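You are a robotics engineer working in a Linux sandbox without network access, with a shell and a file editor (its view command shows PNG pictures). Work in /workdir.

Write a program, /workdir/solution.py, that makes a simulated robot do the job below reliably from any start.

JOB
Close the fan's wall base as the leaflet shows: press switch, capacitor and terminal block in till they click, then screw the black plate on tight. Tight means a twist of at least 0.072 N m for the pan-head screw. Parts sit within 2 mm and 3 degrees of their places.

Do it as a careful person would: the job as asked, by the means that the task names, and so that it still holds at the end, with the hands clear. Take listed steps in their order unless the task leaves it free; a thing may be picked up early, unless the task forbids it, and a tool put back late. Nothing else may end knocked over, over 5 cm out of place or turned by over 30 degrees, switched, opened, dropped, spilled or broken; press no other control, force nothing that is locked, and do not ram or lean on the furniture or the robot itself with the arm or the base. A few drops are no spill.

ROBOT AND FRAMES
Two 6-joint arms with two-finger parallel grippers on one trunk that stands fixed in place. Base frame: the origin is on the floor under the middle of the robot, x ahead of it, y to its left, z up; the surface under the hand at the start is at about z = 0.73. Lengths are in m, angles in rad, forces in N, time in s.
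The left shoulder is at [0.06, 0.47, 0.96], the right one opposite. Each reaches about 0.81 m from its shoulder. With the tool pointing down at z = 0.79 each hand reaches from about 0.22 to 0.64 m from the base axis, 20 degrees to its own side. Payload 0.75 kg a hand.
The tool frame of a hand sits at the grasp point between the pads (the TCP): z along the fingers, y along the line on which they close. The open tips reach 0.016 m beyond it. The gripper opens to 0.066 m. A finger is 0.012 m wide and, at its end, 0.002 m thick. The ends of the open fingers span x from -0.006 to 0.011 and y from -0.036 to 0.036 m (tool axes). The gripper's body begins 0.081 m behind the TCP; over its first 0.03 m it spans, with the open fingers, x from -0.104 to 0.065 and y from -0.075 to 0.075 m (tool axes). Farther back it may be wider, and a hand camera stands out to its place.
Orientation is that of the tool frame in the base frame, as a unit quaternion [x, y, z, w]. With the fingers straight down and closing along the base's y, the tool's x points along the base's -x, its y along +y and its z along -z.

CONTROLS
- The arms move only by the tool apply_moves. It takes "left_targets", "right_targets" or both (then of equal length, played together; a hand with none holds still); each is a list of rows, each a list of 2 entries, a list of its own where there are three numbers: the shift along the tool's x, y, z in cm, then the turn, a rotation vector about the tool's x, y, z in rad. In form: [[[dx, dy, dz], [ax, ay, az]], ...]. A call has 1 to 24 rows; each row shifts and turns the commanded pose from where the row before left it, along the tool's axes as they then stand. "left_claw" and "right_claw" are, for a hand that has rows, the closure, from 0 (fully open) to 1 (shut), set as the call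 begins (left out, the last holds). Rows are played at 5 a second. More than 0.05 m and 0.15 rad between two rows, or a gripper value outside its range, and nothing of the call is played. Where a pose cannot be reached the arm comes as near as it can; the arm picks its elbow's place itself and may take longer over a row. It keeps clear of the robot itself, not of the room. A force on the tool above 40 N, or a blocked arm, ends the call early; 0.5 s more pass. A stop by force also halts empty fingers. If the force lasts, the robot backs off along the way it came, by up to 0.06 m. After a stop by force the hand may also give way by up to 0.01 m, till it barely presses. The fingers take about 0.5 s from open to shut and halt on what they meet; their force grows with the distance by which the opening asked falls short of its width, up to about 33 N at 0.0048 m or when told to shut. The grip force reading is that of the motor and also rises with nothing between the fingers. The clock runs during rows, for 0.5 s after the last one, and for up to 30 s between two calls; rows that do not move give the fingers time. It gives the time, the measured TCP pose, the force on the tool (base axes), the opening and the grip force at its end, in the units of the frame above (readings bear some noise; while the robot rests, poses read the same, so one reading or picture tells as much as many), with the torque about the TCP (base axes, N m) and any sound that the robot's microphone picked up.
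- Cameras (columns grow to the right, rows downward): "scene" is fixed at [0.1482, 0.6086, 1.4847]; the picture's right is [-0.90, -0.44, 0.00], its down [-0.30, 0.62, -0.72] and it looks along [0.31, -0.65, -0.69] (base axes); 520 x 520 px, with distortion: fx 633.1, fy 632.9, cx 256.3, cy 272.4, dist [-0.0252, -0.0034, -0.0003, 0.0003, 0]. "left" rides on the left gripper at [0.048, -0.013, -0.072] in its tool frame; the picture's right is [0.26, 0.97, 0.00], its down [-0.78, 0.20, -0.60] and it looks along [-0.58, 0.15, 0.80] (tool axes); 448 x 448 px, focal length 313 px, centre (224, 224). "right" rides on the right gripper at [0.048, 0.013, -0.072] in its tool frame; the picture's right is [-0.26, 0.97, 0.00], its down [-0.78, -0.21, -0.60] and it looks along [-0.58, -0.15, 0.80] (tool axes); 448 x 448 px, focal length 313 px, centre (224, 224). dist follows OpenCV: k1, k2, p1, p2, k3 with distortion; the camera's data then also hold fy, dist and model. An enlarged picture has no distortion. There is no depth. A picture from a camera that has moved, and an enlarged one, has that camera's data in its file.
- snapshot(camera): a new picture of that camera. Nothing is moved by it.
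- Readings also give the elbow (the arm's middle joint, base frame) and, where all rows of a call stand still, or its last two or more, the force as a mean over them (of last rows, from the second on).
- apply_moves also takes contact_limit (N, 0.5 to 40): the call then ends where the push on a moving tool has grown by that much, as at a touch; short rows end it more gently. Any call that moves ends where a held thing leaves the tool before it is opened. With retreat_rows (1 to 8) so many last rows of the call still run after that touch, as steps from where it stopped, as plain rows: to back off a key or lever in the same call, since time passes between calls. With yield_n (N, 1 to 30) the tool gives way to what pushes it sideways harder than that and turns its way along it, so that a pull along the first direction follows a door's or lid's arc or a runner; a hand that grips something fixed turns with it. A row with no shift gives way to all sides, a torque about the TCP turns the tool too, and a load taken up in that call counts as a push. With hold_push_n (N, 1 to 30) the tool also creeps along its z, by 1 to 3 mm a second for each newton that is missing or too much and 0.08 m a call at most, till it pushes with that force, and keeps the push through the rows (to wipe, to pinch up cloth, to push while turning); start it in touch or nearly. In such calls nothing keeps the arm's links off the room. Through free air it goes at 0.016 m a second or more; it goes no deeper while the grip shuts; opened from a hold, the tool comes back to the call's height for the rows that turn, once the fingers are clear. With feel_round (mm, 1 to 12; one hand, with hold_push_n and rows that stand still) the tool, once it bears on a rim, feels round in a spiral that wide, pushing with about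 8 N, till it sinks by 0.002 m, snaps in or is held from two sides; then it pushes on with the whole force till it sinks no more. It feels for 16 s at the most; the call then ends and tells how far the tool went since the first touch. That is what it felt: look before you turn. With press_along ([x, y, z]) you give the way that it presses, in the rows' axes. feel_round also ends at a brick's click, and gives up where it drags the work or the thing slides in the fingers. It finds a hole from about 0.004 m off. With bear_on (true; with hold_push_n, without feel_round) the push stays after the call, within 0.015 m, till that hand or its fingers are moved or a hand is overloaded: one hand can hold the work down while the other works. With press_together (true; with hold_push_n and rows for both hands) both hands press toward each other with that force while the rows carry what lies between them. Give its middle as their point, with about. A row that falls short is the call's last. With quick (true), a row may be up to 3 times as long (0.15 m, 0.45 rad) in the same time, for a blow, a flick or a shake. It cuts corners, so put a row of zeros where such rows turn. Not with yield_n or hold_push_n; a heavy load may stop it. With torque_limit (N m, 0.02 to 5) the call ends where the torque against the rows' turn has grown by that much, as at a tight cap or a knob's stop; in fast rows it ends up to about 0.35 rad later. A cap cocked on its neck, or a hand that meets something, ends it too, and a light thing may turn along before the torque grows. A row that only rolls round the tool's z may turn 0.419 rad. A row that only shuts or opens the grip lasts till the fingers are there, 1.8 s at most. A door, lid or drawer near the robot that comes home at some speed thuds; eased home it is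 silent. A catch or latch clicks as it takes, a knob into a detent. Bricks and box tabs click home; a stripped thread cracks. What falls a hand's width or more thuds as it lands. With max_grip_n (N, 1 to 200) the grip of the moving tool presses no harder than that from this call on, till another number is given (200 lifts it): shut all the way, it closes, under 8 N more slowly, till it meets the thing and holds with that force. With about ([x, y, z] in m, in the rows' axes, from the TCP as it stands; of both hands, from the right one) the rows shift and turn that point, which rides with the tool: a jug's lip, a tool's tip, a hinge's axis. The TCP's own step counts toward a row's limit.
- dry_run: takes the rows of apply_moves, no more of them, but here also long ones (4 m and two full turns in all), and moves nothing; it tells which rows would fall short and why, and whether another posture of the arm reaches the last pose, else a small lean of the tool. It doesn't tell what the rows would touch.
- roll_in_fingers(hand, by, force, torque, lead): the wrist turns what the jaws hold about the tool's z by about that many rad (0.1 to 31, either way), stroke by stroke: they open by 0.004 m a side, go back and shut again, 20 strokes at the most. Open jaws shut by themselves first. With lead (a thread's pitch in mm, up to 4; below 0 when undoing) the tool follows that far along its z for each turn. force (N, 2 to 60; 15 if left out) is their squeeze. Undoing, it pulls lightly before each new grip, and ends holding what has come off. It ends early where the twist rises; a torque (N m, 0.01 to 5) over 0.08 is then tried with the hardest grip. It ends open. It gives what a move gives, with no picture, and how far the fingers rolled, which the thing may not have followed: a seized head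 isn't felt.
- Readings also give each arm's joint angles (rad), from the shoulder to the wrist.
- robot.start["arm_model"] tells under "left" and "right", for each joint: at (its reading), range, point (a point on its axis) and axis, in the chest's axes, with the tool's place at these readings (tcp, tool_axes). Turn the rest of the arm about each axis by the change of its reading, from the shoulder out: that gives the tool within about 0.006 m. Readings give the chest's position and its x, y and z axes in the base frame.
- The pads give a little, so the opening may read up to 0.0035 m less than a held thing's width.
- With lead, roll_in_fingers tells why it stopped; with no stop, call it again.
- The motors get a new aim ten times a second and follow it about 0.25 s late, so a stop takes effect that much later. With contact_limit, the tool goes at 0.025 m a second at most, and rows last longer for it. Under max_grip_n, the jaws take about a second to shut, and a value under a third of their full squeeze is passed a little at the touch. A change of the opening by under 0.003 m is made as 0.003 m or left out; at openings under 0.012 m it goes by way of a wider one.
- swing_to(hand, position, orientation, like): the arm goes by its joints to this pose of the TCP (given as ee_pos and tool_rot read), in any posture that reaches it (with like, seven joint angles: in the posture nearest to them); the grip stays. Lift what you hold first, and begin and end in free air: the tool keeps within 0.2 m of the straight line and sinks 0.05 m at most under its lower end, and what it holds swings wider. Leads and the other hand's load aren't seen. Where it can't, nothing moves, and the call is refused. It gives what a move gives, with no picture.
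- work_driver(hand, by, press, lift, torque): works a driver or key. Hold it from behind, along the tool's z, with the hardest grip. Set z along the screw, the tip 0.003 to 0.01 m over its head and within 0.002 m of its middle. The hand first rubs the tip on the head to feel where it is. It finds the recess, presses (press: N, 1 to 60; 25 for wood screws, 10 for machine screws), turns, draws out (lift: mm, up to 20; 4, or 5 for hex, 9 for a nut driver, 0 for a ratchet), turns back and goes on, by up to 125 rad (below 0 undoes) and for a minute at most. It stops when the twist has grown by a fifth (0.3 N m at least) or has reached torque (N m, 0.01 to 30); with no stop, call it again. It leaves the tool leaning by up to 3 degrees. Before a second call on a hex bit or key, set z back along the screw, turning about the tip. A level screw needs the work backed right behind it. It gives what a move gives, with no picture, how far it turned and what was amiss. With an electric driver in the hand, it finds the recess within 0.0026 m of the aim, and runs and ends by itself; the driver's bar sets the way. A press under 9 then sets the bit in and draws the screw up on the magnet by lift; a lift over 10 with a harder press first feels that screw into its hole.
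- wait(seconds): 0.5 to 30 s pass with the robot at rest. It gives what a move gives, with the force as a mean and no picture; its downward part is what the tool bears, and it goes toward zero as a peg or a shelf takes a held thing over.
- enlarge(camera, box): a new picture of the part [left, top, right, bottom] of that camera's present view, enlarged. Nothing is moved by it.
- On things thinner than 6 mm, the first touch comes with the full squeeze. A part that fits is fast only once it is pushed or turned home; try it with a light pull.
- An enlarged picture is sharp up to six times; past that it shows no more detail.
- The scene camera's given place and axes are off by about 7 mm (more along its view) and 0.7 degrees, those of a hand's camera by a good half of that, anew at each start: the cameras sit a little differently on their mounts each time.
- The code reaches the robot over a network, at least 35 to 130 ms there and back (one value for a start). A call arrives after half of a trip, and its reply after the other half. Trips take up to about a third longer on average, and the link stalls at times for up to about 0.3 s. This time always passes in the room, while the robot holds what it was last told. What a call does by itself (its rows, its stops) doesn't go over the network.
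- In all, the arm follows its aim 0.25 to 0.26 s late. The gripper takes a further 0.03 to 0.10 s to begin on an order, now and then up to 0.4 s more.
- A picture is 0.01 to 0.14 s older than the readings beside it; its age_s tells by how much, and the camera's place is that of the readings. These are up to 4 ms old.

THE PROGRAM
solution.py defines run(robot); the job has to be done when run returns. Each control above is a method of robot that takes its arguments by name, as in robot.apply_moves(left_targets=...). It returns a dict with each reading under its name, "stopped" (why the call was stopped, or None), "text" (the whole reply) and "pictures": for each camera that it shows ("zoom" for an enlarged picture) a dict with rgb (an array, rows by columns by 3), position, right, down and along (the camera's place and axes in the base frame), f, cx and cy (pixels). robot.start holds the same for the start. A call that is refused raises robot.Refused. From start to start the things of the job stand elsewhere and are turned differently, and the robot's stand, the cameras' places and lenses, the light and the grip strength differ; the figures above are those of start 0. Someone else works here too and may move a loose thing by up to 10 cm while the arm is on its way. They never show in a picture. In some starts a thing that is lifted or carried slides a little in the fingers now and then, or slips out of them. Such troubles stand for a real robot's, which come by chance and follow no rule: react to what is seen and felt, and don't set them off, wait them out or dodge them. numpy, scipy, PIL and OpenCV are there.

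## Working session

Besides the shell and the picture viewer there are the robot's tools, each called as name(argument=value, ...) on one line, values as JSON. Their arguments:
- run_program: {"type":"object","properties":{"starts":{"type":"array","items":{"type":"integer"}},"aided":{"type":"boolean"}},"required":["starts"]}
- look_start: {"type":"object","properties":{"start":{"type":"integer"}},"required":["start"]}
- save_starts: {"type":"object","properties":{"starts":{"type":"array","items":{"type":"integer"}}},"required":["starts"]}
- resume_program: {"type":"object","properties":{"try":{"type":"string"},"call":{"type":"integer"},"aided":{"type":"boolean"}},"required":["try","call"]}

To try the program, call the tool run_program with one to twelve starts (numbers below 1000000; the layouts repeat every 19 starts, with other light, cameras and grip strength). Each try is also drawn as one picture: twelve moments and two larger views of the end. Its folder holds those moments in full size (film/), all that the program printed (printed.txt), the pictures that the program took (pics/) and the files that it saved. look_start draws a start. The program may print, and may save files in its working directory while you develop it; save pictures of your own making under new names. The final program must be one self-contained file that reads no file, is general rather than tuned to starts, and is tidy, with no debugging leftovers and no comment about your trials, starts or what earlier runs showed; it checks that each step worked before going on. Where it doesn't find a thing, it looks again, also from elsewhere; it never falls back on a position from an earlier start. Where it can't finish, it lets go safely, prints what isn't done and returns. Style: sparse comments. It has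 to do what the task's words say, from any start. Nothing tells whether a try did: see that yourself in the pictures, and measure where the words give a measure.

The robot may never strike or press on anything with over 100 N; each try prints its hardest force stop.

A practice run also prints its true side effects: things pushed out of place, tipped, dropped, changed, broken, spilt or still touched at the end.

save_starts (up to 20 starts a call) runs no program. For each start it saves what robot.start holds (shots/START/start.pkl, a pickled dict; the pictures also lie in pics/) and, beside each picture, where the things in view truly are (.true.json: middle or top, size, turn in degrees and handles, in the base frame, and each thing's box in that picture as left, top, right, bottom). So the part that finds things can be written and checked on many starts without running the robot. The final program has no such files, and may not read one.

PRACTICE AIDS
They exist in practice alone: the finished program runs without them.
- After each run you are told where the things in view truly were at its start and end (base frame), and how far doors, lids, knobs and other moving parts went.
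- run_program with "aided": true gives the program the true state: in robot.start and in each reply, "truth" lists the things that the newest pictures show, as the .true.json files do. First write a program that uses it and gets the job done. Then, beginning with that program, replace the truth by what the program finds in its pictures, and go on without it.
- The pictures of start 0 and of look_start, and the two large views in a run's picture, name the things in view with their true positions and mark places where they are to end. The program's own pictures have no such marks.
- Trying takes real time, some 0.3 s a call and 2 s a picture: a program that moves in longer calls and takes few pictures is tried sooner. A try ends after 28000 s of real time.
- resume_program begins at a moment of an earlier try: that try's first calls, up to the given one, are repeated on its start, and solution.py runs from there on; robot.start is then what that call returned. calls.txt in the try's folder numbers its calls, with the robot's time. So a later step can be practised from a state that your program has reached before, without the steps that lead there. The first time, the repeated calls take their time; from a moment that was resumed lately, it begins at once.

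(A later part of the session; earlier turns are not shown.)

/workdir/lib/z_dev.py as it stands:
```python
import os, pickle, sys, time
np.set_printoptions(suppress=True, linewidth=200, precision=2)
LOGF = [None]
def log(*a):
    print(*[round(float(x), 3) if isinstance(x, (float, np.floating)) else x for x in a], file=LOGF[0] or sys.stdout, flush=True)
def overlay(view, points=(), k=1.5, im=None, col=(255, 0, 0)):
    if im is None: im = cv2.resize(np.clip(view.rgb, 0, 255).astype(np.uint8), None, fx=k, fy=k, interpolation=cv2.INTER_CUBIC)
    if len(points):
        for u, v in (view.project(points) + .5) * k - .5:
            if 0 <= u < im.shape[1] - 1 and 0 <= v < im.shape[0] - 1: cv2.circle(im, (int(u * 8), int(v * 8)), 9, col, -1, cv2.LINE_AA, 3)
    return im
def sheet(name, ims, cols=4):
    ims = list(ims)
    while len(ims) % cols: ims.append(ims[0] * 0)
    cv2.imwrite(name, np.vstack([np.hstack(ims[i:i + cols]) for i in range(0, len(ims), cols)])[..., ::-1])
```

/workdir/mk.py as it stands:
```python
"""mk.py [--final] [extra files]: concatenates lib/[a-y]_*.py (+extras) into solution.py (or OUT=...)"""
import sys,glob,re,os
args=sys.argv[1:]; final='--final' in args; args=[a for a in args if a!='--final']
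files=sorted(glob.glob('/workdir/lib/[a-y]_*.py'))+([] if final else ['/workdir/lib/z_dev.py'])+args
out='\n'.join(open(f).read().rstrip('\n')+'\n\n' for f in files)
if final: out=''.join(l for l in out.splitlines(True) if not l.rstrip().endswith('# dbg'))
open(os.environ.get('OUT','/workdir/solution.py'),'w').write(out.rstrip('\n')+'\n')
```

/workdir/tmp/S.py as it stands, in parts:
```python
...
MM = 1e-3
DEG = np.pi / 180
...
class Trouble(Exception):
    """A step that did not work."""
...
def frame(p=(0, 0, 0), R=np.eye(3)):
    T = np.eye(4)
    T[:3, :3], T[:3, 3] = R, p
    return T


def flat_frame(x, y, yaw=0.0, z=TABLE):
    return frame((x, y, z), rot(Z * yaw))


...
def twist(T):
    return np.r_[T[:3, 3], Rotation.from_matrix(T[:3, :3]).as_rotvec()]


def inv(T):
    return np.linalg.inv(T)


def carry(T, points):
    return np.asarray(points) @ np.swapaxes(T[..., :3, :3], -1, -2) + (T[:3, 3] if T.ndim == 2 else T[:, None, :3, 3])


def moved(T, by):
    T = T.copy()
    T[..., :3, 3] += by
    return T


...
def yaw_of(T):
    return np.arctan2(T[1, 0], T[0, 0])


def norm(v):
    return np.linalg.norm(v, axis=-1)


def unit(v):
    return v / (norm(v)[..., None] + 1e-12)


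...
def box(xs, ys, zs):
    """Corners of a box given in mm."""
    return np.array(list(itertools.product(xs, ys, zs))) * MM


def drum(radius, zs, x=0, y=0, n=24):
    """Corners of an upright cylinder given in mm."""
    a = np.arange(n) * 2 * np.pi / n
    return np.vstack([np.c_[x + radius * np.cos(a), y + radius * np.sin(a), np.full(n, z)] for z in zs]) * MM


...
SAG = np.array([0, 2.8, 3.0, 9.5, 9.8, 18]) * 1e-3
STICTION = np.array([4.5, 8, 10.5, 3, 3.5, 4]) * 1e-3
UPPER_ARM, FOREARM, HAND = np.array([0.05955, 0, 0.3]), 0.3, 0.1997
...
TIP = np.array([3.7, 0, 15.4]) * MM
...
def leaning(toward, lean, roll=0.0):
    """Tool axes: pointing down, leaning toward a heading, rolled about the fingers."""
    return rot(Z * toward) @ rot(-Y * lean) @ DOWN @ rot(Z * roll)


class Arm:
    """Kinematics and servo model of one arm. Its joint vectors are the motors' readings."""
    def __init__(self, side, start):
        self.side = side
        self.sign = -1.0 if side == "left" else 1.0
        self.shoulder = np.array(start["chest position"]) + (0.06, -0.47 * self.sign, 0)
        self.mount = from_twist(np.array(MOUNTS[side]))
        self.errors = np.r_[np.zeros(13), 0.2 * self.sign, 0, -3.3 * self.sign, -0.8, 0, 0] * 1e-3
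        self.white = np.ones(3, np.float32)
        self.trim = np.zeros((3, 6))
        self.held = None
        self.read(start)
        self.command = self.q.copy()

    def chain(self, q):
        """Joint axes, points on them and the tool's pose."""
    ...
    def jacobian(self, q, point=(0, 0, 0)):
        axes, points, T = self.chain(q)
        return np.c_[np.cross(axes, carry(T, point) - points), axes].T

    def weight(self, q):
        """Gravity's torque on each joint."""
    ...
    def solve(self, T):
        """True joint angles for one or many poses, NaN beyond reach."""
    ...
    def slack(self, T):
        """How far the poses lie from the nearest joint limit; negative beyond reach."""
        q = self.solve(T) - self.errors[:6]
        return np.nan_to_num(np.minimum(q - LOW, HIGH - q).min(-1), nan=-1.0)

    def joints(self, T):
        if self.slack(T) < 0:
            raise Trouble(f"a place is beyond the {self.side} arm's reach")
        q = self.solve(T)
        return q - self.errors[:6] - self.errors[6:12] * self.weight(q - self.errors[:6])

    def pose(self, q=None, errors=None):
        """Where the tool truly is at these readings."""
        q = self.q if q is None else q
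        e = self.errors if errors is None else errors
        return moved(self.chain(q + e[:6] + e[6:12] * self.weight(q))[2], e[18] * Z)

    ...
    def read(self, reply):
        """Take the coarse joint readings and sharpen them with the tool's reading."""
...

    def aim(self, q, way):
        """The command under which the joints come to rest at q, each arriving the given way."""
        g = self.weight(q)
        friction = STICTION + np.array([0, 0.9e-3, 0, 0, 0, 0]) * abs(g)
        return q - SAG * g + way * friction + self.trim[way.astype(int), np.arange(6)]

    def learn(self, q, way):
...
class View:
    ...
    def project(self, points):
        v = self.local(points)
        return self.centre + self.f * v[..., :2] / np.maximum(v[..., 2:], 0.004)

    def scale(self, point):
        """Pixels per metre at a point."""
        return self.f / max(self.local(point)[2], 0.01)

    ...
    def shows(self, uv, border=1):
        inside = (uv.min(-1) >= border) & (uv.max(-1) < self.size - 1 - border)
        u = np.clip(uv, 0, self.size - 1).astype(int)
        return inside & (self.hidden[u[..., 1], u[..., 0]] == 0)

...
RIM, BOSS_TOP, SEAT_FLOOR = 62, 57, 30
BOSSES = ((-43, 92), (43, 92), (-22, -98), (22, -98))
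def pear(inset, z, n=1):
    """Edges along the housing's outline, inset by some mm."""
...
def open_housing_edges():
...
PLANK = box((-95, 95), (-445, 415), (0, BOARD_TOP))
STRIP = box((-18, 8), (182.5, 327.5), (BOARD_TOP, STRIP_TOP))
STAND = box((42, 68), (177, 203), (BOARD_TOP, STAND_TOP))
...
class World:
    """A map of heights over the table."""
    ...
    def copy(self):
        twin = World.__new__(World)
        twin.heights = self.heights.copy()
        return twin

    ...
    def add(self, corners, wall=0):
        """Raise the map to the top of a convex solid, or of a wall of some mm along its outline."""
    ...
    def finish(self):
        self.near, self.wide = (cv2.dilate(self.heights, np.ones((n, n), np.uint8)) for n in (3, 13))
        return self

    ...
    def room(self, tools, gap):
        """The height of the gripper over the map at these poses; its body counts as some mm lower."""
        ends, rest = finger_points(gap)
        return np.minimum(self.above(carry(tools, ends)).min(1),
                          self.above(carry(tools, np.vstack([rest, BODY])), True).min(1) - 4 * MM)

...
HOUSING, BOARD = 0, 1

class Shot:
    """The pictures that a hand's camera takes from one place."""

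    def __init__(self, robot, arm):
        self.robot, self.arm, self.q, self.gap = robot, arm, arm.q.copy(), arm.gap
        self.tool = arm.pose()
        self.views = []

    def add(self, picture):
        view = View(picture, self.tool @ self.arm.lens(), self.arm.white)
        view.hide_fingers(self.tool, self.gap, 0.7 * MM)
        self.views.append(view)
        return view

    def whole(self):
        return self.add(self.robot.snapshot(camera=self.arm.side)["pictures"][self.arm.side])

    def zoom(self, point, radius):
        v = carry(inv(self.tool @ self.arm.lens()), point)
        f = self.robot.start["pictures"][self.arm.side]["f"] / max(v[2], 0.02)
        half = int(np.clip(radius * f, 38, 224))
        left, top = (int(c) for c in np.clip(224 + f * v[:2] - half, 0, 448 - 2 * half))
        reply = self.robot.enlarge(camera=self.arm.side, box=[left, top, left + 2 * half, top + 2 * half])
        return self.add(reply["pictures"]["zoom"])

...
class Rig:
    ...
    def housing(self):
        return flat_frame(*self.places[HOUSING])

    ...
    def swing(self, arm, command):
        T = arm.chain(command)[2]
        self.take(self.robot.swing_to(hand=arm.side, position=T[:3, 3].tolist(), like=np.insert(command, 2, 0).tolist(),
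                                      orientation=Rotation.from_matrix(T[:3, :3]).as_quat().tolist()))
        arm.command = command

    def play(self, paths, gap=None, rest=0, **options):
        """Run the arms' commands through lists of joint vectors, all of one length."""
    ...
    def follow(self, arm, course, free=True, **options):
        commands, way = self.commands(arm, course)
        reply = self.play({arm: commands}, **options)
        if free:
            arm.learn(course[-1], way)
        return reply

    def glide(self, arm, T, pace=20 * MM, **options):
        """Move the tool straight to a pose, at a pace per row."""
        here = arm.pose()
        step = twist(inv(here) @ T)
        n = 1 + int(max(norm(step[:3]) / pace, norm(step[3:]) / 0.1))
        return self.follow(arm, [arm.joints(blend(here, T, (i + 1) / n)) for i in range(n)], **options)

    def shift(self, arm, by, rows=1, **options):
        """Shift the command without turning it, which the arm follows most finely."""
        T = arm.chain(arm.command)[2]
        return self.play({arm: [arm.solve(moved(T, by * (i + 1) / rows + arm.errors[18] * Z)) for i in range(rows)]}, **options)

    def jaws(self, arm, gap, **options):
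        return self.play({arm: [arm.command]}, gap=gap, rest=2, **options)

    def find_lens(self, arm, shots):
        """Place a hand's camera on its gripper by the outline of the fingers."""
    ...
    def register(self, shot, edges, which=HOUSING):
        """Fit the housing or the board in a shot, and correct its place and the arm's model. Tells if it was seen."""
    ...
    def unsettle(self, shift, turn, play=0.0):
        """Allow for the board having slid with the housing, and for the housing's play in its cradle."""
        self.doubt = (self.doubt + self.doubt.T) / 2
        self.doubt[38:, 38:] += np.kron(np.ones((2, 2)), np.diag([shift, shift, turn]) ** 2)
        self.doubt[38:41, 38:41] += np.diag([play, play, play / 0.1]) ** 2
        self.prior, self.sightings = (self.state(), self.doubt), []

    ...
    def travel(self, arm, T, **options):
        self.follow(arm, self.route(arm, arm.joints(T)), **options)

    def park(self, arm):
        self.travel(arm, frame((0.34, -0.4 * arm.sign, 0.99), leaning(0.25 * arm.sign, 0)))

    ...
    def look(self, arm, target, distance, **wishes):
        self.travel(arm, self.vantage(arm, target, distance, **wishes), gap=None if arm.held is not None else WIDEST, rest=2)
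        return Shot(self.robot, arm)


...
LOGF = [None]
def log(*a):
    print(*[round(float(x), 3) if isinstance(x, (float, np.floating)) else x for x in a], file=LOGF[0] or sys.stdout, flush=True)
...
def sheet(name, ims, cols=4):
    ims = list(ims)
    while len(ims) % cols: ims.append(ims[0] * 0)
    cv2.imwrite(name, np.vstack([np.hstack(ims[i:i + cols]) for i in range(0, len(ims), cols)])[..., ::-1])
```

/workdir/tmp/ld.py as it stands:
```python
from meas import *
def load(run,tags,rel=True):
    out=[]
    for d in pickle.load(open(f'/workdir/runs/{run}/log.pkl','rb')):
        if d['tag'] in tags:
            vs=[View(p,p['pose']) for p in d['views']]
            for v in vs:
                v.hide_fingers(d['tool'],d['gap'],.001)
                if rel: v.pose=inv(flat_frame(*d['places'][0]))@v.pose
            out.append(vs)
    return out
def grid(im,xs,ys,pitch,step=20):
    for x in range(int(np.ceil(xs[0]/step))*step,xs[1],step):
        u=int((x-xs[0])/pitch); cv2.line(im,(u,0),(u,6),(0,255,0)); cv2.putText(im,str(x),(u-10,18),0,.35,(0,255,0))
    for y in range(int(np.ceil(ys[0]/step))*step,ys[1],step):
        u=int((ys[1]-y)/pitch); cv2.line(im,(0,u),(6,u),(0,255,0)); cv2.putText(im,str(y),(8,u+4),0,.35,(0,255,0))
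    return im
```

View /workdir/tmp/out.png

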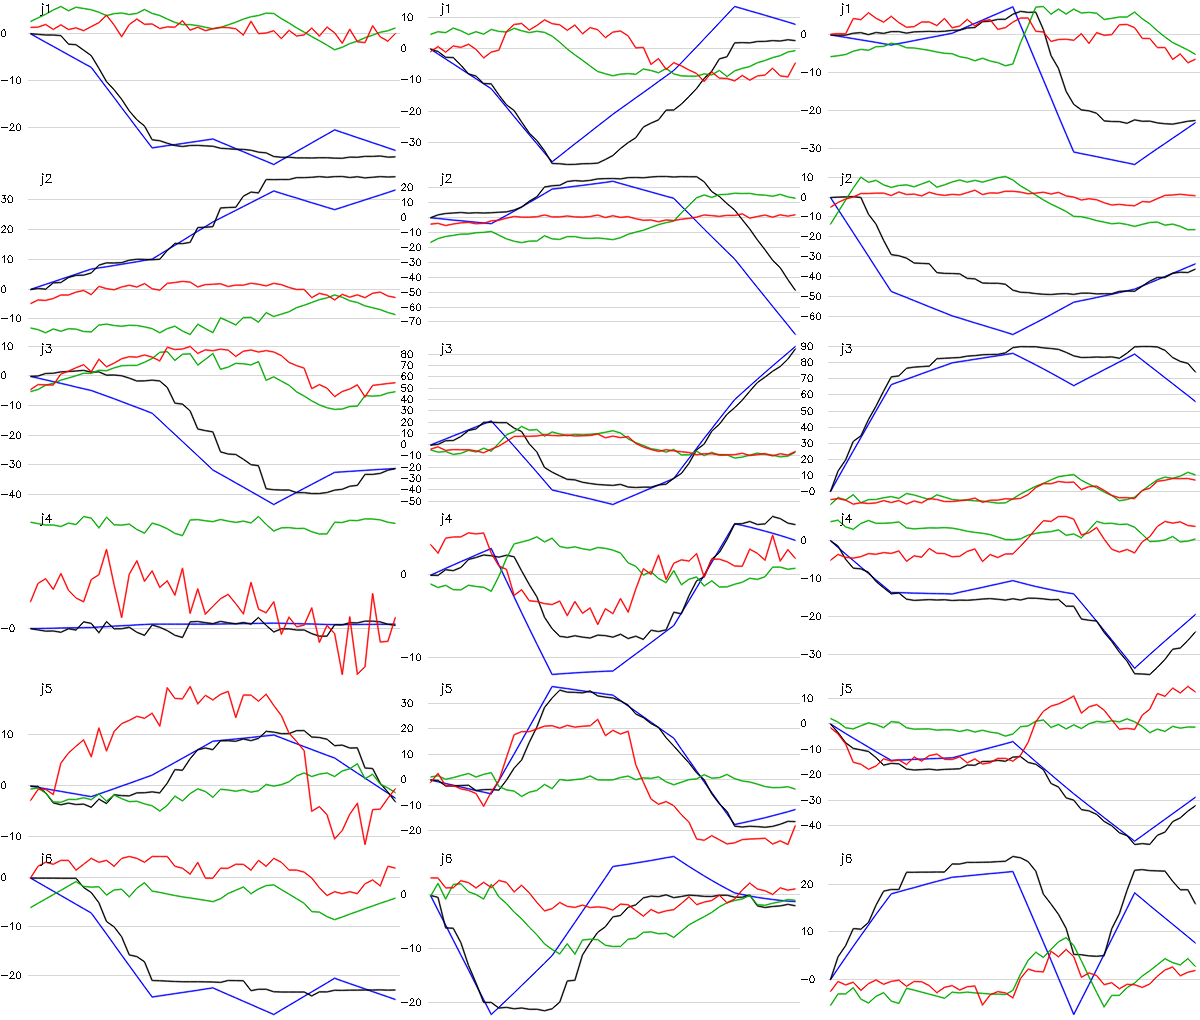

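```bash
cd /workdir; cat > tmp/t21.py <<'E'
from meas import *
from scipy.optimize import minimize
S=pickle.load(open('runs/016_start12/ramp.pkl','rb')); a=Arm('left',pickle.load(open('shots/12/start.pkl','rb')))
def run(band,mode,stride=1,soft=0):
    E=[];D=[];Q=[]
    for i in range(6):
        s=[x for x in S if x[0]==i]; c=np.array([x[1] for x in s]); q=np.array([x[2] for x in s]); lead=np.zeros(6); J=a.jacobian(q[0],TIP)[:3]
        c=c[::stride]; q=q[::stride]
        for k in range(1,len(c)):
            dc,dq=c[k]-c[k-1],q[k]-q[k-1]; l=lead+dc; p=l-np.clip(l,-band,band)
            if k>8//stride: E.append(J@(p-dq)); D.append(J@(dc-dq)); Q.append(p-dq)
            lead=np.clip(l-dq,-band,band)
            if mode==1: lead=np.where(abs(dq)>.0015,np.sign(dq)*band,lead)
            if mode==2: lead=np.clip(l-dq,-band-.002,band+.002)
    return np.array(E)*1e3,np.array(D)*1e3,np.array(Q)*1e3
for stride in (1,2,4):
  for mode in (0,1,2):
    r=minimize(lambda b:(run(abs(b)*1e-3,mode,stride)[2]**2).mean(),[6,12,8,2.5,2.5,4],method='Powell',options=dict(maxiter=2,xtol=.1))
    E,D,Q=run(abs(r.x)*1e-3,mode,stride); print(stride,mode,abs(r.x),'err',E.std(0),'naive',D.std(0),Q.std(0))
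E
python tmp/t21.py
```

```text
1 0 [11.85 12.09  0.54  0.51  0.5   4.94] err [0.6  0.7  1.28] naive [0.58 0.52 1.07] [1.26 2.39 3.22 0.74 1.61 1.53]
1 1 [ 6.38 14.29  7.76  2.33  1.71  6.  ] err [0.43 0.4  0.67] naive [0.58 0.52 1.07] [0.67 1.43 2.59 0.68 1.53 1.08]
1 2 [12.24 15.    7.19  1.88  0.97  4.01] err [0.71 0.63 1.24] naive [0.58 0.52 1.07] [1.25 2.33 3.26 1.06 1.96 1.43]
2 0 [ 1.15 12.38  9.38  1.26  0.54  5.05] err [0.92 0.72 1.7 ] naive [0.89 0.82 1.8 ] [1.64 3.7  3.86 0.92 2.06 1.89]
2 1 [ 6.38 12.83  8.38  2.26  1.65  3.94] err [0.56 0.51 0.91] naive [0.89 0.82 1.8 ] [0.87 1.57 3.12 0.87 1.94 1.38]
2 2 [ 1.78 11.76  8.15  1.61  1.76  3.76] err [1.03 0.88 1.8 ] naive [0.89 0.82 1.8 ] [2.21 3.69 3.65 1.06 2.2  1.79]
4 0 [ 2.68 12.38 10.    2.29  2.62  4.97] err [1.35 1.06 2.52] naive [1.52 1.39 3.34] [2.66 5.56 5.17 1.14 2.86 2.24]
4 1 [ 6.04 14.41  9.38  1.93  2.2   4.39] err [0.91 0.76 1.27] naive [1.52 1.39 3.34] [1.44 2.71 5.15 0.99 3.01 1.88]
4 2 [ 3.1  12.38  8.9   1.51  1.96  3.95] err [1.34 1.17 2.45] naive [1.52 1.39 3.34] [3.   5.4  4.95 1.09 2.47 2.21]
```

```bash
cd /workdir; cat > tmp/t22.py <<'E'
from ld import *
import json,glob
for s in (0,2,12):
    th=json.load(open(glob.glob(f'/workdir/shots/{s}/pics/*scene.true.json')[0]))['things']
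    for t in th:
        if any(k in t['name'] for k in ('switch','capac','terminal')): print(s,{k:v for k,v in t.items() if k!='box'})
ims=[]
for run,s in (('011_start0',0),('011_start2',2),('011_start12',12)):
    th=json.load(open(glob.glob(f'/workdir/shots/{s}/pics/*scene.true.json')[0]))['things']
    V=[v for vs in load(run,['parts'],False) for v in vs]
    for key in ('switch','capac','terminal'):
        c=[np.array(t.get('centre',t.get('middle'))) for t in th if key in t['name']]
        if not c: continue
        c=c[0]; cand=sorted([v for v in V if v.shows(v.project(c[None]),v.scale(c)*.022)[0]],key=lambda v:-v.scale(c))[:4]
        while len(cand)<4: cand.append(cand[-1])
        for v in cand:
            u=v.project(c); k=200/(v.scale(c)*.07); M=np.array([[k,0,100-k*u[0]],[0,k,100-k*u[1]]])
            ims.append(cv2.warpAffine((255*(np.clip(v.rgb,0,255)/255)**.7).astype(np.uint8),M,(200,200),flags=cv2.INTER_CUBIC))
sheet('tmp/out.png',ims,6)
E
python tmp/t22.py
```

```text
0 {'name': 'rotary switch block', 'centre': [0.593, 0.128, 0.756], 'size': [0.034, 0.034, 0.041], 'yaw': -18.0, 'tilt': 90, 'foot_top_z': [0.739, 0.773]}
0 {'name': 'plug-in capacitor', 'centre': [0.463, 0.116, 0.746], 'size': [0.036, 0.014, 0.024], 'yaw': -152.0, 'tilt': 90, 'foot_top_z': [0.739, 0.753]}
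0 {'name': 'terminal block', 'centre': [0.591, 0.313, 0.747], 'size': [0.04, 0.016, 0.022], 'yaw': -136.0, 'tilt': 90, 'foot_top_z': [0.739, 0.755]}
2 {'name': 'rotary switch block', 'centre': [0.61, 0.014, 0.756], 'size': [0.034, 0.034, 0.041], 'yaw': 20.0, 'tilt': 90, 'foot_top_z': [0.739, 0.773]}
2 {'name': 'plug-in capacitor', 'centre': [0.571, 0.077, 0.751], 'size': [0.036, 0.014, 0.024], 'yaw': -90.0, 'tilt': 0, 'foot_top_z': [0.739, 0.763]}
2 {'name': 'terminal block', 'centre': [0.544, 0.158, 0.747], 'size': [0.04, 0.016, 0.022], 'yaw': -69.0, 'tilt': 90, 'foot_top_z': [0.739, 0.755]}
12 {'name': 'rotary switch block', 'centre': [0.599, 0.154, 0.761], 'size': [0.034, 0.034, 0.041], 'yaw': 50.0, 'tilt': 9, 'foot_top_z': [0.736, 0.785]}
12 {'name': 'plug-in capacitor', 'centre': [0.651, 0.237, 0.746], 'size': [0.036, 0.014, 0.024], 'yaw': 73.0, 'tilt': 90, 'foot_top_z': [0.739, 0.753]}
12 {'name': 'terminal block', 'centre': [0.553, 0.341, 0.747], 'size': [0.04, 0.016, 0.022], 'yaw': 9.0, 'tilt': 90, 'foot_top_z': [0.739, 0.755]}
```

View /workdir/tmp/out.png

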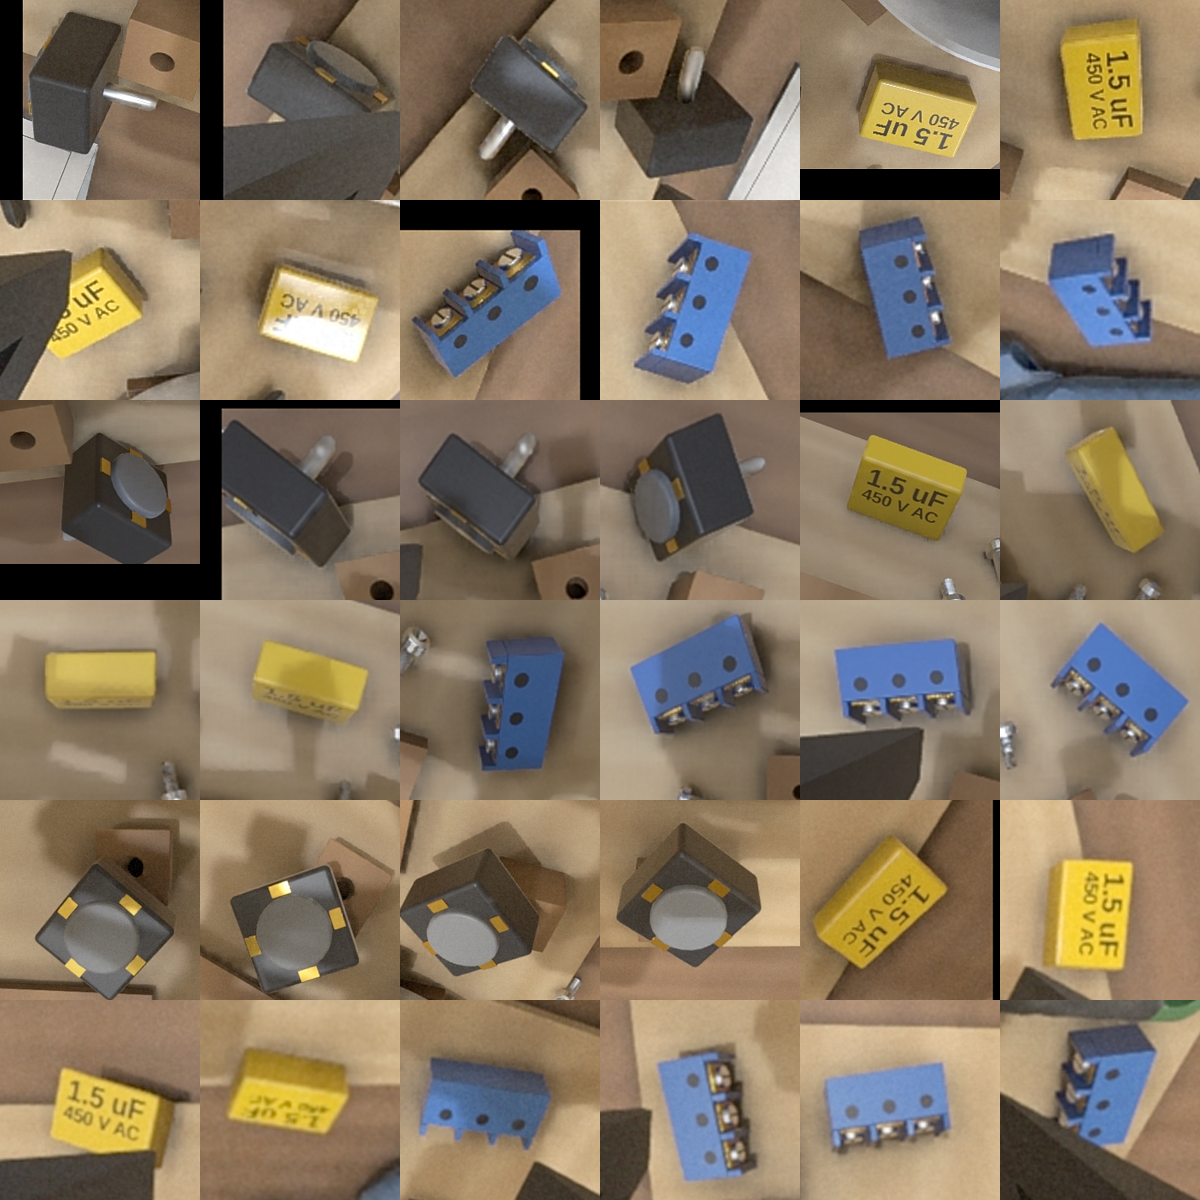

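```bash
cd /workdir; python - <<'E'
import cv2,numpy as np,pickle
L=pickle.load(open('runs/011_start0/log.pkl','rb'))
c=[d for d in L if d['tag']=='cal']
ims=[cv2.resize(c[i]['views'][1]['rgb'],(620,620),interpolation=cv2.INTER_CUBIC) for i in (2,9)]
cv2.imwrite('tmp/out.png',np.hstack(ims)[...,::-1])
E
ls runs/00[2-5]*/pics | head -150 | tr '\n' ' '
```

```text
runs/002_start0/pics: 000_left.json 000_left.png 000_right.json 000_right.png 000_scene.json 000_scene.png 001_zoom.json 001_zoom.png 004_right.json 004_right.png 005_zoom.json 005_zoom.png 006_zoom.json 006_zoom.png 007_zoom.json 007_zoom.png  runs/003_start0/pics: 000_left.json 000_left.png 000_right.json 000_right.png 000_scene.json 000_scene.png 025_right.json 025_right.png 026_zoom.json 026_zoom.png 027_zoom.json 027_zoom.png 028_zoom.json 028_zoom.png 029_zoom.json 029_zoom.png 031_right.json 031_right.png 032_zoom.json 032_zoom.png 033_zoom.json 033_zoom.png 034_zoom.json 034_zoom.png 035_zoom.json 035_zoom.png 038_right.json 038_right.png 039_zoom.json 039_zoom.png 040_zoom.json 040_zoom.png 041_zoom.json 041_zoom.png 042_zoom.json 042_zoom.png 044_right.json 044_right.png 045_zoom.json 045_zoom.png 046_zoom.json 046_zoom.png 047_zoom.json 047_zoom.png 048_zoom.json 048_zoom.png  runs/004_start0/pics: 000_left.json 000_left.png 000_right.json 000_right.png 000_scene.json 000_scene.png 003_left.json 003_left.png 004_zoom.json 004_zoom.png 007_left.json 007_left.png 008_zoom.json 008_zoom.png 010_left.json 010_left.png 011_zoom.json 011_zoom.png 014_left.json 014_left.png 015_zoom.json 015_zoom.png 017_left.json 017_left.png 018_zoom.json 018_zoom.png 021_left.json 021_left.png 022_zoom.json 022_zoom.png 024_left.json 024_left.png 025_zoom.json 025_zoom.png 028_left.json 028_left.png 029_zoom.json 029_zoom.png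 031_left.json 031_left.png 032_zoom.json 032_zoom.png 034_left.json 034_left.png 035_zoom.json 035_zoom.png 041_left.json 041_left.png 042_scene.json 042_scene.png 044_scene.json 044_scene.png  runs/005_start0/pics: 046_scene.json 046_scene.png 053_scene.json 053_scene.png 056_scene.json 056_scene.png 059_right.json 059_right.png 063_right.json 063_right.png 068_scene.json 068_scene.png 
```

View /workdir/tmp/out.png

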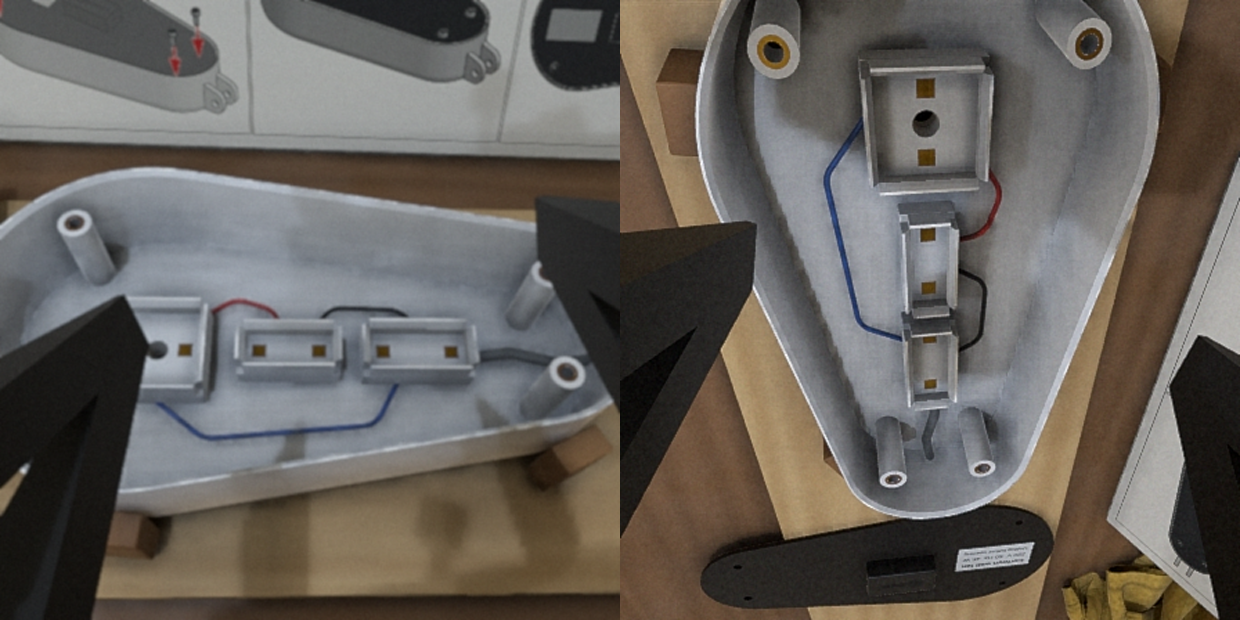

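```bash
cd /workdir; cat > tmp/t23.py <<'E'
import json,glob,numpy as np
for s in range(19):
    th={}
    for f in glob.glob(f'/workdir/shots/{s}/pics/*.true.json'):
        for t in json.load(open(f))['things']: th[(t['name'],tuple(t['centre']))]=t
    th=list(th.values()); b=[t for t in th if 'board' in t['name']][0]; o=np.array(b['centre'])+(0,.015,0); o[2]=.73
    out=[]
    for t in th:
        c=np.round((np.array(t['centre'])-o)*1000).astype(int)
        if 'leaflet' in t['name'] or 'short' in t['name']: out.insert(0,f"{t['name'][-7:]} {c} {np.round(np.array(t['size'])*1000).astype(int)} y{t['yaw']:.0f}")
        elif c[0]>88 and c[1]>0: out.append(f"{t['name'][-6:]}{c} y{t['yaw']:.0f} t{t.get('tilt')}")
    print(s,'%.2f'%o[0],' | '.join(out))
E
python tmp/t23.py
```

```text
0 0.51 leaflet [233 -40 133] [420 193 265] y-91Traceback (most recent call last):
  File "/workdir/tmp/t23.py", line 10, in <module>
    if 'leaflet' in t['name'] or 'short' in t['name']: out.insert(0,f"{t['name'][-7:]} {c} {np.round(np.array(t['size'])*1000).astype(int)} y{t['yaw']:.0f}")
                                                                                                              ~^^^^^^^^
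KeyError: 'size'
```

```bash
cd /workdir; sed -i "s/t\['size'\]/t.get('size',[0])/; s/y{t\['yaw'\]:.0f}\")$/y{t.get('yaw',0):.0f}\")/" tmp/t23.py; python tmp/t23.py; python - <<'E'
import json,glob
print({t['name'] for s in range(19) for f in glob.glob(f'/workdir/shots/{s}/pics/*.true.json') for t in json.load(open(f))['things']})
E
```

```text
0 0.51 leaflet [233 -40 133] [420 193 265] y-91
1 0.46  shorts [239 376  33] [0] y0 |  screw[101 256   8] y8 t119 |  screw[ 98 228   3] y155 t78
2 0.51 leaflet [240 -69 133] [420 193 265] y-97 |  block[ 97 207  26] y20 t90
3 0.46 leaflet [257 -30 133] [420 193 265] y-91 |  block[ 99 178  26] y0 t107 |  screw[100 239   3] y26 t78
4 0.46 leaflet [225   1 133] [420 193 265] y-87 |  screw[ 89 383  12] y70 t78
5 0.51  shorts [239 376  33] [0] y0 | leaflet [263 -54 133] [420 193 265] y-88 |  block[ 95 327  17] y77 t90 |  screw[113 371   3] y-21 t78
6 0.46 leaflet [244  19 133] [420 193 265] y-84 |  screw[101 155   3] y73 t78 |  screw[114 292   3] y-160 t78
7 0.46 leaflet [254  -2 133] [420 193 265] y-86 |  shorts [239 376  33] [0] y0 |  block[ 96 173  26] y12 t90 |  screw[ 89 324  12] y84 t78 |  screw[110 272   3] y79 t78
8 0.46  shorts [239 376  33] [0] y0 |  block[119 174  17] y5 t90 |  screw[103 376   3] y35 t78 |  screw[112 231   4] y53 t77 |  screw[119 307   3] y-96 t78
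9 0.46 acitor[100 260  15] y52 t107
10 0.46 leaflet [241 -17 133] [420 193 265] y-89 |  shorts [239 376  33] [0] y0
11 0.51  screw[112 171   3] y-113 t78
12 0.56  screw[ 98 133   8] y21 t30
13 0.46 leaflet [236  -8 133] [420 193 265] y-89 |  block[108 199  22] y0 t81
14 0.46 leaflet [242 -71 133] [420 193 265] y-96 | acitor[109 298  11] y-81 t65 |  screw[ 91 137  12] y47 t78 |  screw[106 234   3] y22 t78 |  screw[104 189   3] y-85 t78
15 0.46  shorts [239 376  33] [0] y0 | leaflet [215  20 133] [420 193 265] y-92 | acitor[ 91 274  16] y28 t90 |  screw[117 338   3] y110 t78
16 0.51 acitor[101 204  14] y-43 t76 |  screw[112 273   3] y44 t78
17 0.51 leaflet [233 -63 133] [420 193 265] y-95 |  screw[102 232   3] y-25 t78
18 0.46 leaflet [226  -4 133] [420 193 265] y-90 |  block[109 273  12] y86 t116 |  screw[102 179   8] y-17 t180
{'rotary switch block', 'blue shorts', 'green screwdriver', 'open base housing', 'wall base leaflet', 'cradle board', 'black hanger plate', 'pan-head screw', 'plug-in capacitor', 'terminal block'}
```

```bash
cd /workdir; python - <<'E'
import re
p='lib/b_arm.py'; s=open(p).read()
s=s.replace("STICTION = np.array([4.5, 8, 10.5, 3, 3.5, 4]) * 1e-3","STICTION = np.array([5.2, 8, 9.7, 2.6, 2.8, 4]) * 1e-3")
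s=s.replace("        self.trim = np.zeros((3, 6))\n","        self.trim, self.lead = np.zeros((3, 6)), np.zeros(6)\n")
s=s.replace('''    def aim(self, q, way):
        """The command under which the joints come to rest at q, each arriving the given way."""
        g = self.weight(q)
        friction = STICTION + np.array([0, 0.9e-3, 0, 0, 0, 0]) * abs(g)
        return q - SAG * g + way * friction + self.trim[way.astype(int), np.arange(6)]
''','''    def band(self, q):
        """How far a command leads each joint before friction lets it move."""
        return STICTION + np.array([0, 0.9e-3, 0, 0, 0, 0]) * abs(self.weight(q))

    def aim(self, q, way):
        """The command under which the joints come to rest at q, each arriving the given way."""
        return q - SAG * self.weight(q) + way * self.band(q) + self.trim[way.astype(int), np.arange(6)]

    def shift_for(self, step, point):
        """The plain shift of the command that carries a point of the tool by a small step."""
        slope, J, band = np.linalg.inv(self.jacobian(self.command))[:, :3], self.jacobian(self.q, point), self.band(self.q)
        best = step
        for pitch in (1.2, 0.4, 0.12):
            shifts = best + pitch * MM * np.array(list(itertools.product(range(-7, 8), repeat=3)))
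            lead = self.lead + shifts @ slope.T
            going = (lead - np.clip(lead, -band, band)) @ J.T
            cost = norm(going[:, :3] - step) + 0.012 * norm(going[:, 3:]) + 0.03 * norm(shifts - step)
            best = shifts[cost.argmin()]
        return best
''')
open(p,'w').write(s)
p='lib/f_rig.py'; s=open(p).read()
s=s.replace('''        reply = self.play({arm: commands}, **options)
        if free:''','''        reply = self.play({arm: commands}, **options)
        arm.lead = np.where(way != 0, way * arm.band(arm.q), arm.lead)
        if free:''')
s=s.replace('''        T = arm.chain(arm.command)[2]
        return self.play({arm: [arm.solve(moved(T, by * (i + 1) / rows + arm.errors[18] * Z)) for i in range(rows)]}, **options)
''','''        T, lag, q = moved(arm.chain(arm.command)[2], arm.errors[18] * Z), arm.command - arm.q, arm.q
        reply = self.play({arm: [arm.solve(moved(T, by * (i + 1) / rows)) for i in range(rows)]}, **options)
        band, gone = arm.band(q), arm.q - q
        arm.lead = np.where(abs(gone) > 0.0015, np.sign(gone) * band, np.clip(arm.lead + arm.command - arm.q - lag, -band, band))
        return reply

    def creep(self, arm, step, point=TIP, **options):
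        by = arm.shift_for(step, point)
        return self.shift(arm, by, 1 + int(norm(by) / (3 * MM)), rest=1, **options)

    def settle(self, arm, goal, point=TIP, within=0.6 * MM, tries=4):
        """Bring a point of the tool to a place close by."""
        for _ in range(tries):
            miss = goal - carry(arm.pose(), point)
            if norm(miss * (1, 1, 0.5)) < within:
                break
            self.creep(arm, 0.9 * miss, point)
''')
open(p,'w').write(s)
E
cat > tmp/x2.py <<'E'
def run(robot):
    LOGF[0]=open('out.txt','w'); rig=Rig(robot); rng=np.random.default_rng(1)
    for a in rig.arms: rig.swing(a,a.joints(frame((0.34, -0.4 * a.sign, 0.99), leaning(0.25 * a.sign, 0))))
    a=rig.left; i=0
    while i<14:
        T=frame(np.array((.40,.08,.84))+rng.uniform(-.03,.03,3)*(1,3,.3),leaning(rng.uniform(-2.6,.6),(0,.65)[i%2],np.pi*(i%4==1)))
        if a.slack(T)<.15 or a.slack(moved(T,Z*.04))<.1: continue
        rig.travel(a,moved(T,Z*.04)); r=rig.glide(a,moved(T,Z*.014),pace=.008,rest=1); o=[]
        for h in (10,7,4,2,0,0,0):
            goal=carry(T,TIP)+Z*h*MM; e=goal-carry(a.pose(),TIP); o.append(norm(e[:2])*1e3)
            rig.settle(a,goal,tries=1)
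        e=goal-carry(a.pose(),TIP)
        log(i,np.array(o),e*1e3,twist(inv(T)@a.pose())[3:]*1e3)
        i+=1
E
python mk.py tmp/x2.py; OUT=tmp/S.py python mk.py
```

```text
(no output)
```

run_program(starts=[12], aided=true)

```text
start 12: the program ran to its end; ended at 214 s after 126 calls; force stops 0; side effects: none; picture: runs/017_start12/film.png
truly, at the start (base frame, m): black hanger plate middle [0.563, -0.353, 0.748], turned -90.0 degrees; rotary switch block middle [0.599, 0.154, 0.761], turned 50.0 degrees; plug-in capacitor middle [0.651, 0.237, 0.746], turned 73.0 degrees; terminal block middle [0.553, 0.341, 0.747], turned 9.0 degrees; pan-head screw middle [0.478, 0.106, 0.742], turned -168.0 degrees; pan-head screw middle [0.661, 0.09, 0.738], turned 21.0 degrees; pan-head screw middle [0.63, 0.307, 0.742], turned -28.0 degrees; pan-head screw middle [0.53, 0.123, 0.742], turned -171.0 degrees; green screwdriver middle [0.501, 0.247, 0.754], turned -90.0 degrees; open base housing middle [0.563, -0.054, 0.769], turned -90.0 degrees; cradle board middle [0.563, -0.058, 0.749], turned -90.0 degrees
truly, at the end (base frame, m): black hanger plate middle [0.563, -0.353, 0.748], turned -90.0 degrees; rotary switch block middle [0.599, 0.154, 0.761], turned 50.0 degrees; plug-in capacitor middle [0.651, 0.237, 0.746], turned 73.0 degrees; terminal block middle [0.553, 0.341, 0.747], turned 9.0 degrees; pan-head screw middle [0.478, 0.106, 0.742], turned -168.0 degrees; pan-head screw middle [0.661, 0.09, 0.738], turned 21.0 degrees; pan-head screw middle [0.63, 0.307, 0.742], turned -28.0 degrees; pan-head screw middle [0.53, 0.123, 0.742], turned -171.0 degrees; open base housing middle [0.563, -0.054, 0.769], turned -90.0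 degrees; cradle board middle [0.563, -0.058, 0.749], turned -90.0 degrees; green screwdriver middle [0.501, 0.247, 0.754], turned -90.0 degrees; wall base leaflet middle [0.811, -0.08, 0.863], turned -94.0 degrees
```

```bash
cd /workdir; cat runs/017_start12/out.txt
```

```text
0 [0.16 0.34 0.55 0.59 0.74 0.78 1.24] [-1.21  1.12 -2.62] [-11.38   2.51 -12.47]
1 [0.86 1.09 0.87 1.   1.97 1.07 1.24] [ 0.34 -0.28  0.81] [-9.66 -3.72  9.3 ]
2 [2.71 0.95 1.37 1.93 0.61 0.36 0.2 ] [-0.14 -0.15  0.55] [ 1.18 11.73  5.8 ]
3 [1.99 1.12 2.94 1.35 2.61 1.5  1.3 ] [ 0.2   0.88 -0.56] [-2.72  8.26 -7.38]
4 [2.59 0.74 0.34 0.27 0.83 0.85 0.16] [ 0.07 -0.14  0.7 ] [-10.69   3.42  -3.79]
5 [0.5  0.24 0.59 0.7  0.91 0.57 0.59] [-0.55 -0.52  0.53] [ 3.04  0.62 -5.25]
6 [1.17 0.63 0.98 0.9  1.96 0.86 0.74] [-0.34  0.46 -0.15] [10.55  0.7   7.85]
7 [0.38 0.18 0.53 0.48 0.46 0.69 0.15] [ 0.09 -0.13  0.44] [-0.31  4.03  6.37]
8 [2.04 1.25 0.4  0.49 0.44 0.65 0.67] [-0.7   1.15 -2.23] [13.96  8.95  1.67]
9 [0.68 0.57 0.46 0.69 1.03 2.02 1.72] [ 0.57 -0.67  0.5 ] [-19.62  -5.38  -3.62]
10 [0.82 0.64 0.64 1.41 1.46 0.91 0.47] [-0.39  0.85 -0.03] [-9.44  9.37 -4.84]
11 [1.01 0.37 1.09 1.02 1.6  0.34 0.34] [-0.32  0.12 -0.46] [ 5.89  7.43 15.4 ]
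12 [0.84 1.39 0.39 0.15 0.26 0.26 0.26] [-0.13  0.22 -1.08] [3.3 5.9 4.7]
13 [2.09 1.46 0.89 0.27 0.08 0.56 0.35] [-0.32  0.14 -0.47] [ 11.17 -11.27  -3.89]
```

```bash
cd /workdir
cat >> lib/d_things.py <<'E'


FIXTURES = [PLANK, STRIP, STAND, box((-66, -58), (188, 290), (24,)), box((-79, -45), (288, 393), (40,)),
            box((-86, -38), (330, 370), (15,)), box((-11, 11), (128, 142), (39,)),
            *(drum(13, (39,), side * x, y) for side in (-1, 1) for x, y in ((72, 60), (46, -103)))]
INSIDE = [pear(0, 24)[:, :3], box((-14, 14), (-150, -128), (55,)), *(drum(6.5, (BOSS_TOP,), *boss) for boss in BOSSES),
          box((-21, 21), (39, 82), (38,)), box((-12, 12), (-72, 28), (38,))]
E
cat > lib/h_job.py <<'E'
# The job

WORKPLACE = np.array([0.40, 0.04])
LEANS = np.arange(-45, 46, 5) * DEG


class Job:
    def __init__(self, robot):
        self.robot, self.rig = robot, Rig(robot)
        self.home = None
        self.things = []

    def chart(self, without=None):
        """Redraw the map of heights from what is known."""
        rig, world = self.rig, World()
        home = rig.board if self.home is None else self.home
        for z in range(20, 290, 20):
            world.add(carry(home, box((120 + 0.33 * z, 400), (-300, 240), (z,))))
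        for ys in ((255, 520), (-560, -270)):
            world.add(carry(home, box((135, 400), ys, (70,))))
        for corners in FIXTURES:
            world.add(carry(rig.board, corners))
        for corners in INSIDE:
            world.add(carry(rig.housing, corners))
        world.add(carry(rig.housing, pear(1.5, RIM)[:, :3]), wall=4)
        rig.world = world.finish()

    def sight_housing(self, shot):
        return self.rig.register(shot, lambda view, T: [("light", open_housing_edges())])

    def view_housing(self, arm, distance, **wishes):
        middle = carry(self.rig.housing, Z * 0.05)
        shot = self.rig.look(arm, middle, distance, **wishes)
        shot.whole()
        shot.zoom(middle, 0.12)
        seen = self.sight_housing(shot)
        self.chart()
        return seen

    def get_ready(self):
        rig = self.rig
        for arm in rig.arms:
            rig.find_lens(arm, [(self.robot.start["pictures"][arm.side], arm.gap)])
            rig.swing(arm, arm.joints(parking(arm)))
        self.chart()
        for arm in (rig.right, rig.left):
            s = arm.sign
            for distance, side, roll in ((0.36, Z, None), (0.27, Z, s * 1.57), (0.24, (-0.5, 0, 1), 0),
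                                         (0.24, (0, -0.5 * s, 1), -s * 1.57), (0.22, (-0.5, -0.5 * s, 1), 3.14), (0.2, Z, None)):
                self.view_housing(arm, distance, side=side, roll=roll)
            rig.park(arm)
        self.home = rig.board

    def drag(self, point, across, gap, stops):
        """Slide the board by a grip on the housing, so that the housing passes through the stops."""
        rig, arm = self.rig, self.rig.right
        places = [rig.housing] + stops
        grips = np.array([frame(point, leaning(across + np.pi / 2, lean, roll)) @ frame(-TIP)
                          for lean in LEANS for roll in (0, np.pi)])
        joints = np.array([arm.solve(place @ grips) for place in places])
        slack = np.min([arm.slack(moved(place @ grips, Z * rise)) for place in places for rise in (0, 0.05)], 0)
        ease = np.minimum(slack, 0.2) + 0.2 * grips[:, 2, 2] ** 2
        ease[(rig.world.room(places[0] @ grips, gap) < 2 * MM) | ~(abs(np.diff(joints, axis=0)).max((0, 2)) < 1.5)] = -1
        if ease.max() < 0:
            raise Trouble("the housing cannot be gripped")
        grip = grips[ease.argmax()]
        log("drag", ease.max(), np.arccos(-grip[2, 2]) / DEG)  # dbg
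        rig.travel(arm, moved(places[0] @ grip, Z * 0.05), gap=gap)
        rig.glide(arm, places[0] @ grip, pace=8 * MM)
        rig.jaws(arm, 0.0)
        log("gap", arm.gap)  # dbg
        for place in stops:
            rig.glide(arm, moved(place @ grip, -Z * MM), pace=10 * MM, free=False)
        rig.jaws(arm, gap)
        place = arm.pose() @ inv(grip)
        rig.places += np.r_[place[:2, 3], yaw_of(place)] - rig.places[HOUSING]
        rig.unsettle(5 * MM, 0.08, MM)
        rig.glide(arm, moved(arm.pose(), Z * 0.05))
        self.chart()

    def bring_near(self):
        y = self.rig.housing[1, 3]
        stops = [flat_frame(WORKPLACE[0] - 0.035, y), flat_frame(WORKPLACE[0], y), flat_frame(*WORKPLACE)]
        self.drag(np.array([-54.8, -15, 34]) * MM, 9.5 * DEG, 0.022, stops)
E
python - <<'E'
p='/workdir/lib/f_rig.py'; s=open(p).read()
s=s.replace('''self.travel(arm, frame((0.34, -0.4 * arm.sign, 0.99), leaning(0.25 * arm.sign, 0)))''','self.travel(arm, parking(arm))')
s=s.replace('''class Shot:''','''def parking(arm):
    return frame((0.34, -0.4 * arm.sign, 0.99), leaning(0.25 * arm.sign, 0))


class Shot:''')
open(p,'w').write(s)
E
cat >> lib/z_dev.py <<'E'
KEPT = []; TRUTH = {}
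def keep(rig, s, tag, **more):
    KEPT.append(dict(tag=tag, side=s.arm.side, q=s.q, gap=s.gap, tool=s.tool, places=rig.places.copy(), mount=s.arm.mount, errors=s.arm.errors,
        views=[dict(rgb=np.clip(v.rgb * s.arm.white + .5, 0, 255).astype(np.uint8), f=v.f, cx=v.centre[0] + .5, cy=v.centre[1] + .5, pose=v.pose) for v in s.views], truth=SPY[0].truth if SPY[0] else None, white=s.arm.white, **more))
SPY = [None]
class Spy:
    """Wraps the robot: counts calls, remembers the truth, logs sounds and stops."""
    def __init__(self, robot):
        self.robot, self.start, self.Refused, self.n, self.truth, self.time = robot, robot.start, robot.Refused, 0, robot.start.get('truth'), 0; SPY[0] = self
    def __getattr__(self, name):
        def call(**k):
            self.n += 1; r = getattr(self.robot, name)(**k)
            if r.get('truth'): self.truth = r['truth']
            self.time = r.get('time', self.time); self.last = r
            extra = [l for l in r['text'].splitlines() if l.strip() and not l.startswith(('left_', 'right_', 'time', 'chest', 'truth')) and name not in ('snapshot', 'enlarge')]
            if extra and VERBOSE[0]: log('  [%d %s t=%.0f]' % (self.n, name, self.time), ' / '.join(extra)[:400])
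            return r
        return call
VERBOSE = [True]
E
cat > tmp/x3.py <<'E'
def run(robot):
    LOGF[0]=open('out.txt','w'); robot=Spy(robot); job=Job(robot); rig=job.rig
    try:
        job.get_ready(); log(rig.places,robot.n,robot.time)
        job.bring_near(); log('dragged',rig.places,robot.n,robot.time)
        for side in (Z,(-.5,-.5,1)): job.view_housing(rig.right,.26,side=side)
        log(rig.places)
        for y in (-.28,):
            for side in ((0,0,1),(-.6,0,1)):
                P=carry(rig.housing,(-.03,y,.015)); s=rig.look(rig.right,P,.28,side=side); s.whole(); s.zoom(P,.13); keep(rig,s,'plate')
        rig.park(rig.right); a=rig.left; things={}
        for side in (Z,(-.5,.5,1)): job.view_housing(a,.24,side=side)
        for P in [carry(rig.board,(0,y,.015)) for y in (.19,.33)]+[carry(job.home,(.11,y,.015)) for y in (.19,.33)]+[np.array([.28,job.home[1,3]+y,.745]) for y in (.19,.33)]:
            s=rig.look(a,P,.25); s.whole(); s.zoom(P,.1); rig.register(s,board_edges,BOARD); job.chart(); keep(rig,s,'survey')
            for t in robot.truth+job.rig.robot.robot.snapshot(camera='left')['truth']:
                if any(k in t['name'] for k in ('switch','capac','terminal','head screw')): things[(t['name'],tuple(np.round(np.array(t['centre'])/.002)))]=t
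        log(len(things),rig.places)
        for t in things.values():
            P=np.array(t['centre']); sights=[]
            for side in (Z,(-.7,.4,1),(-.4,-.7,1)):
                s=rig.look(a,P,.17,side=side,avoid=sights); s.whole(); s.zoom(P,.022 if 'screw' in t['name'] else .04); sights.append(unit(P-s.views[0].pose[:3,3])); keep(rig,s,'close',thing=t)
        rig.park(a)
    finally:
        pickle.dump(KEPT,open('log.pkl','wb')); log('end',robot.n,robot.time)
E
python mk.py tmp/x3.py; OUT=tmp/S.py python mk.py
```

```text
(no output)
```

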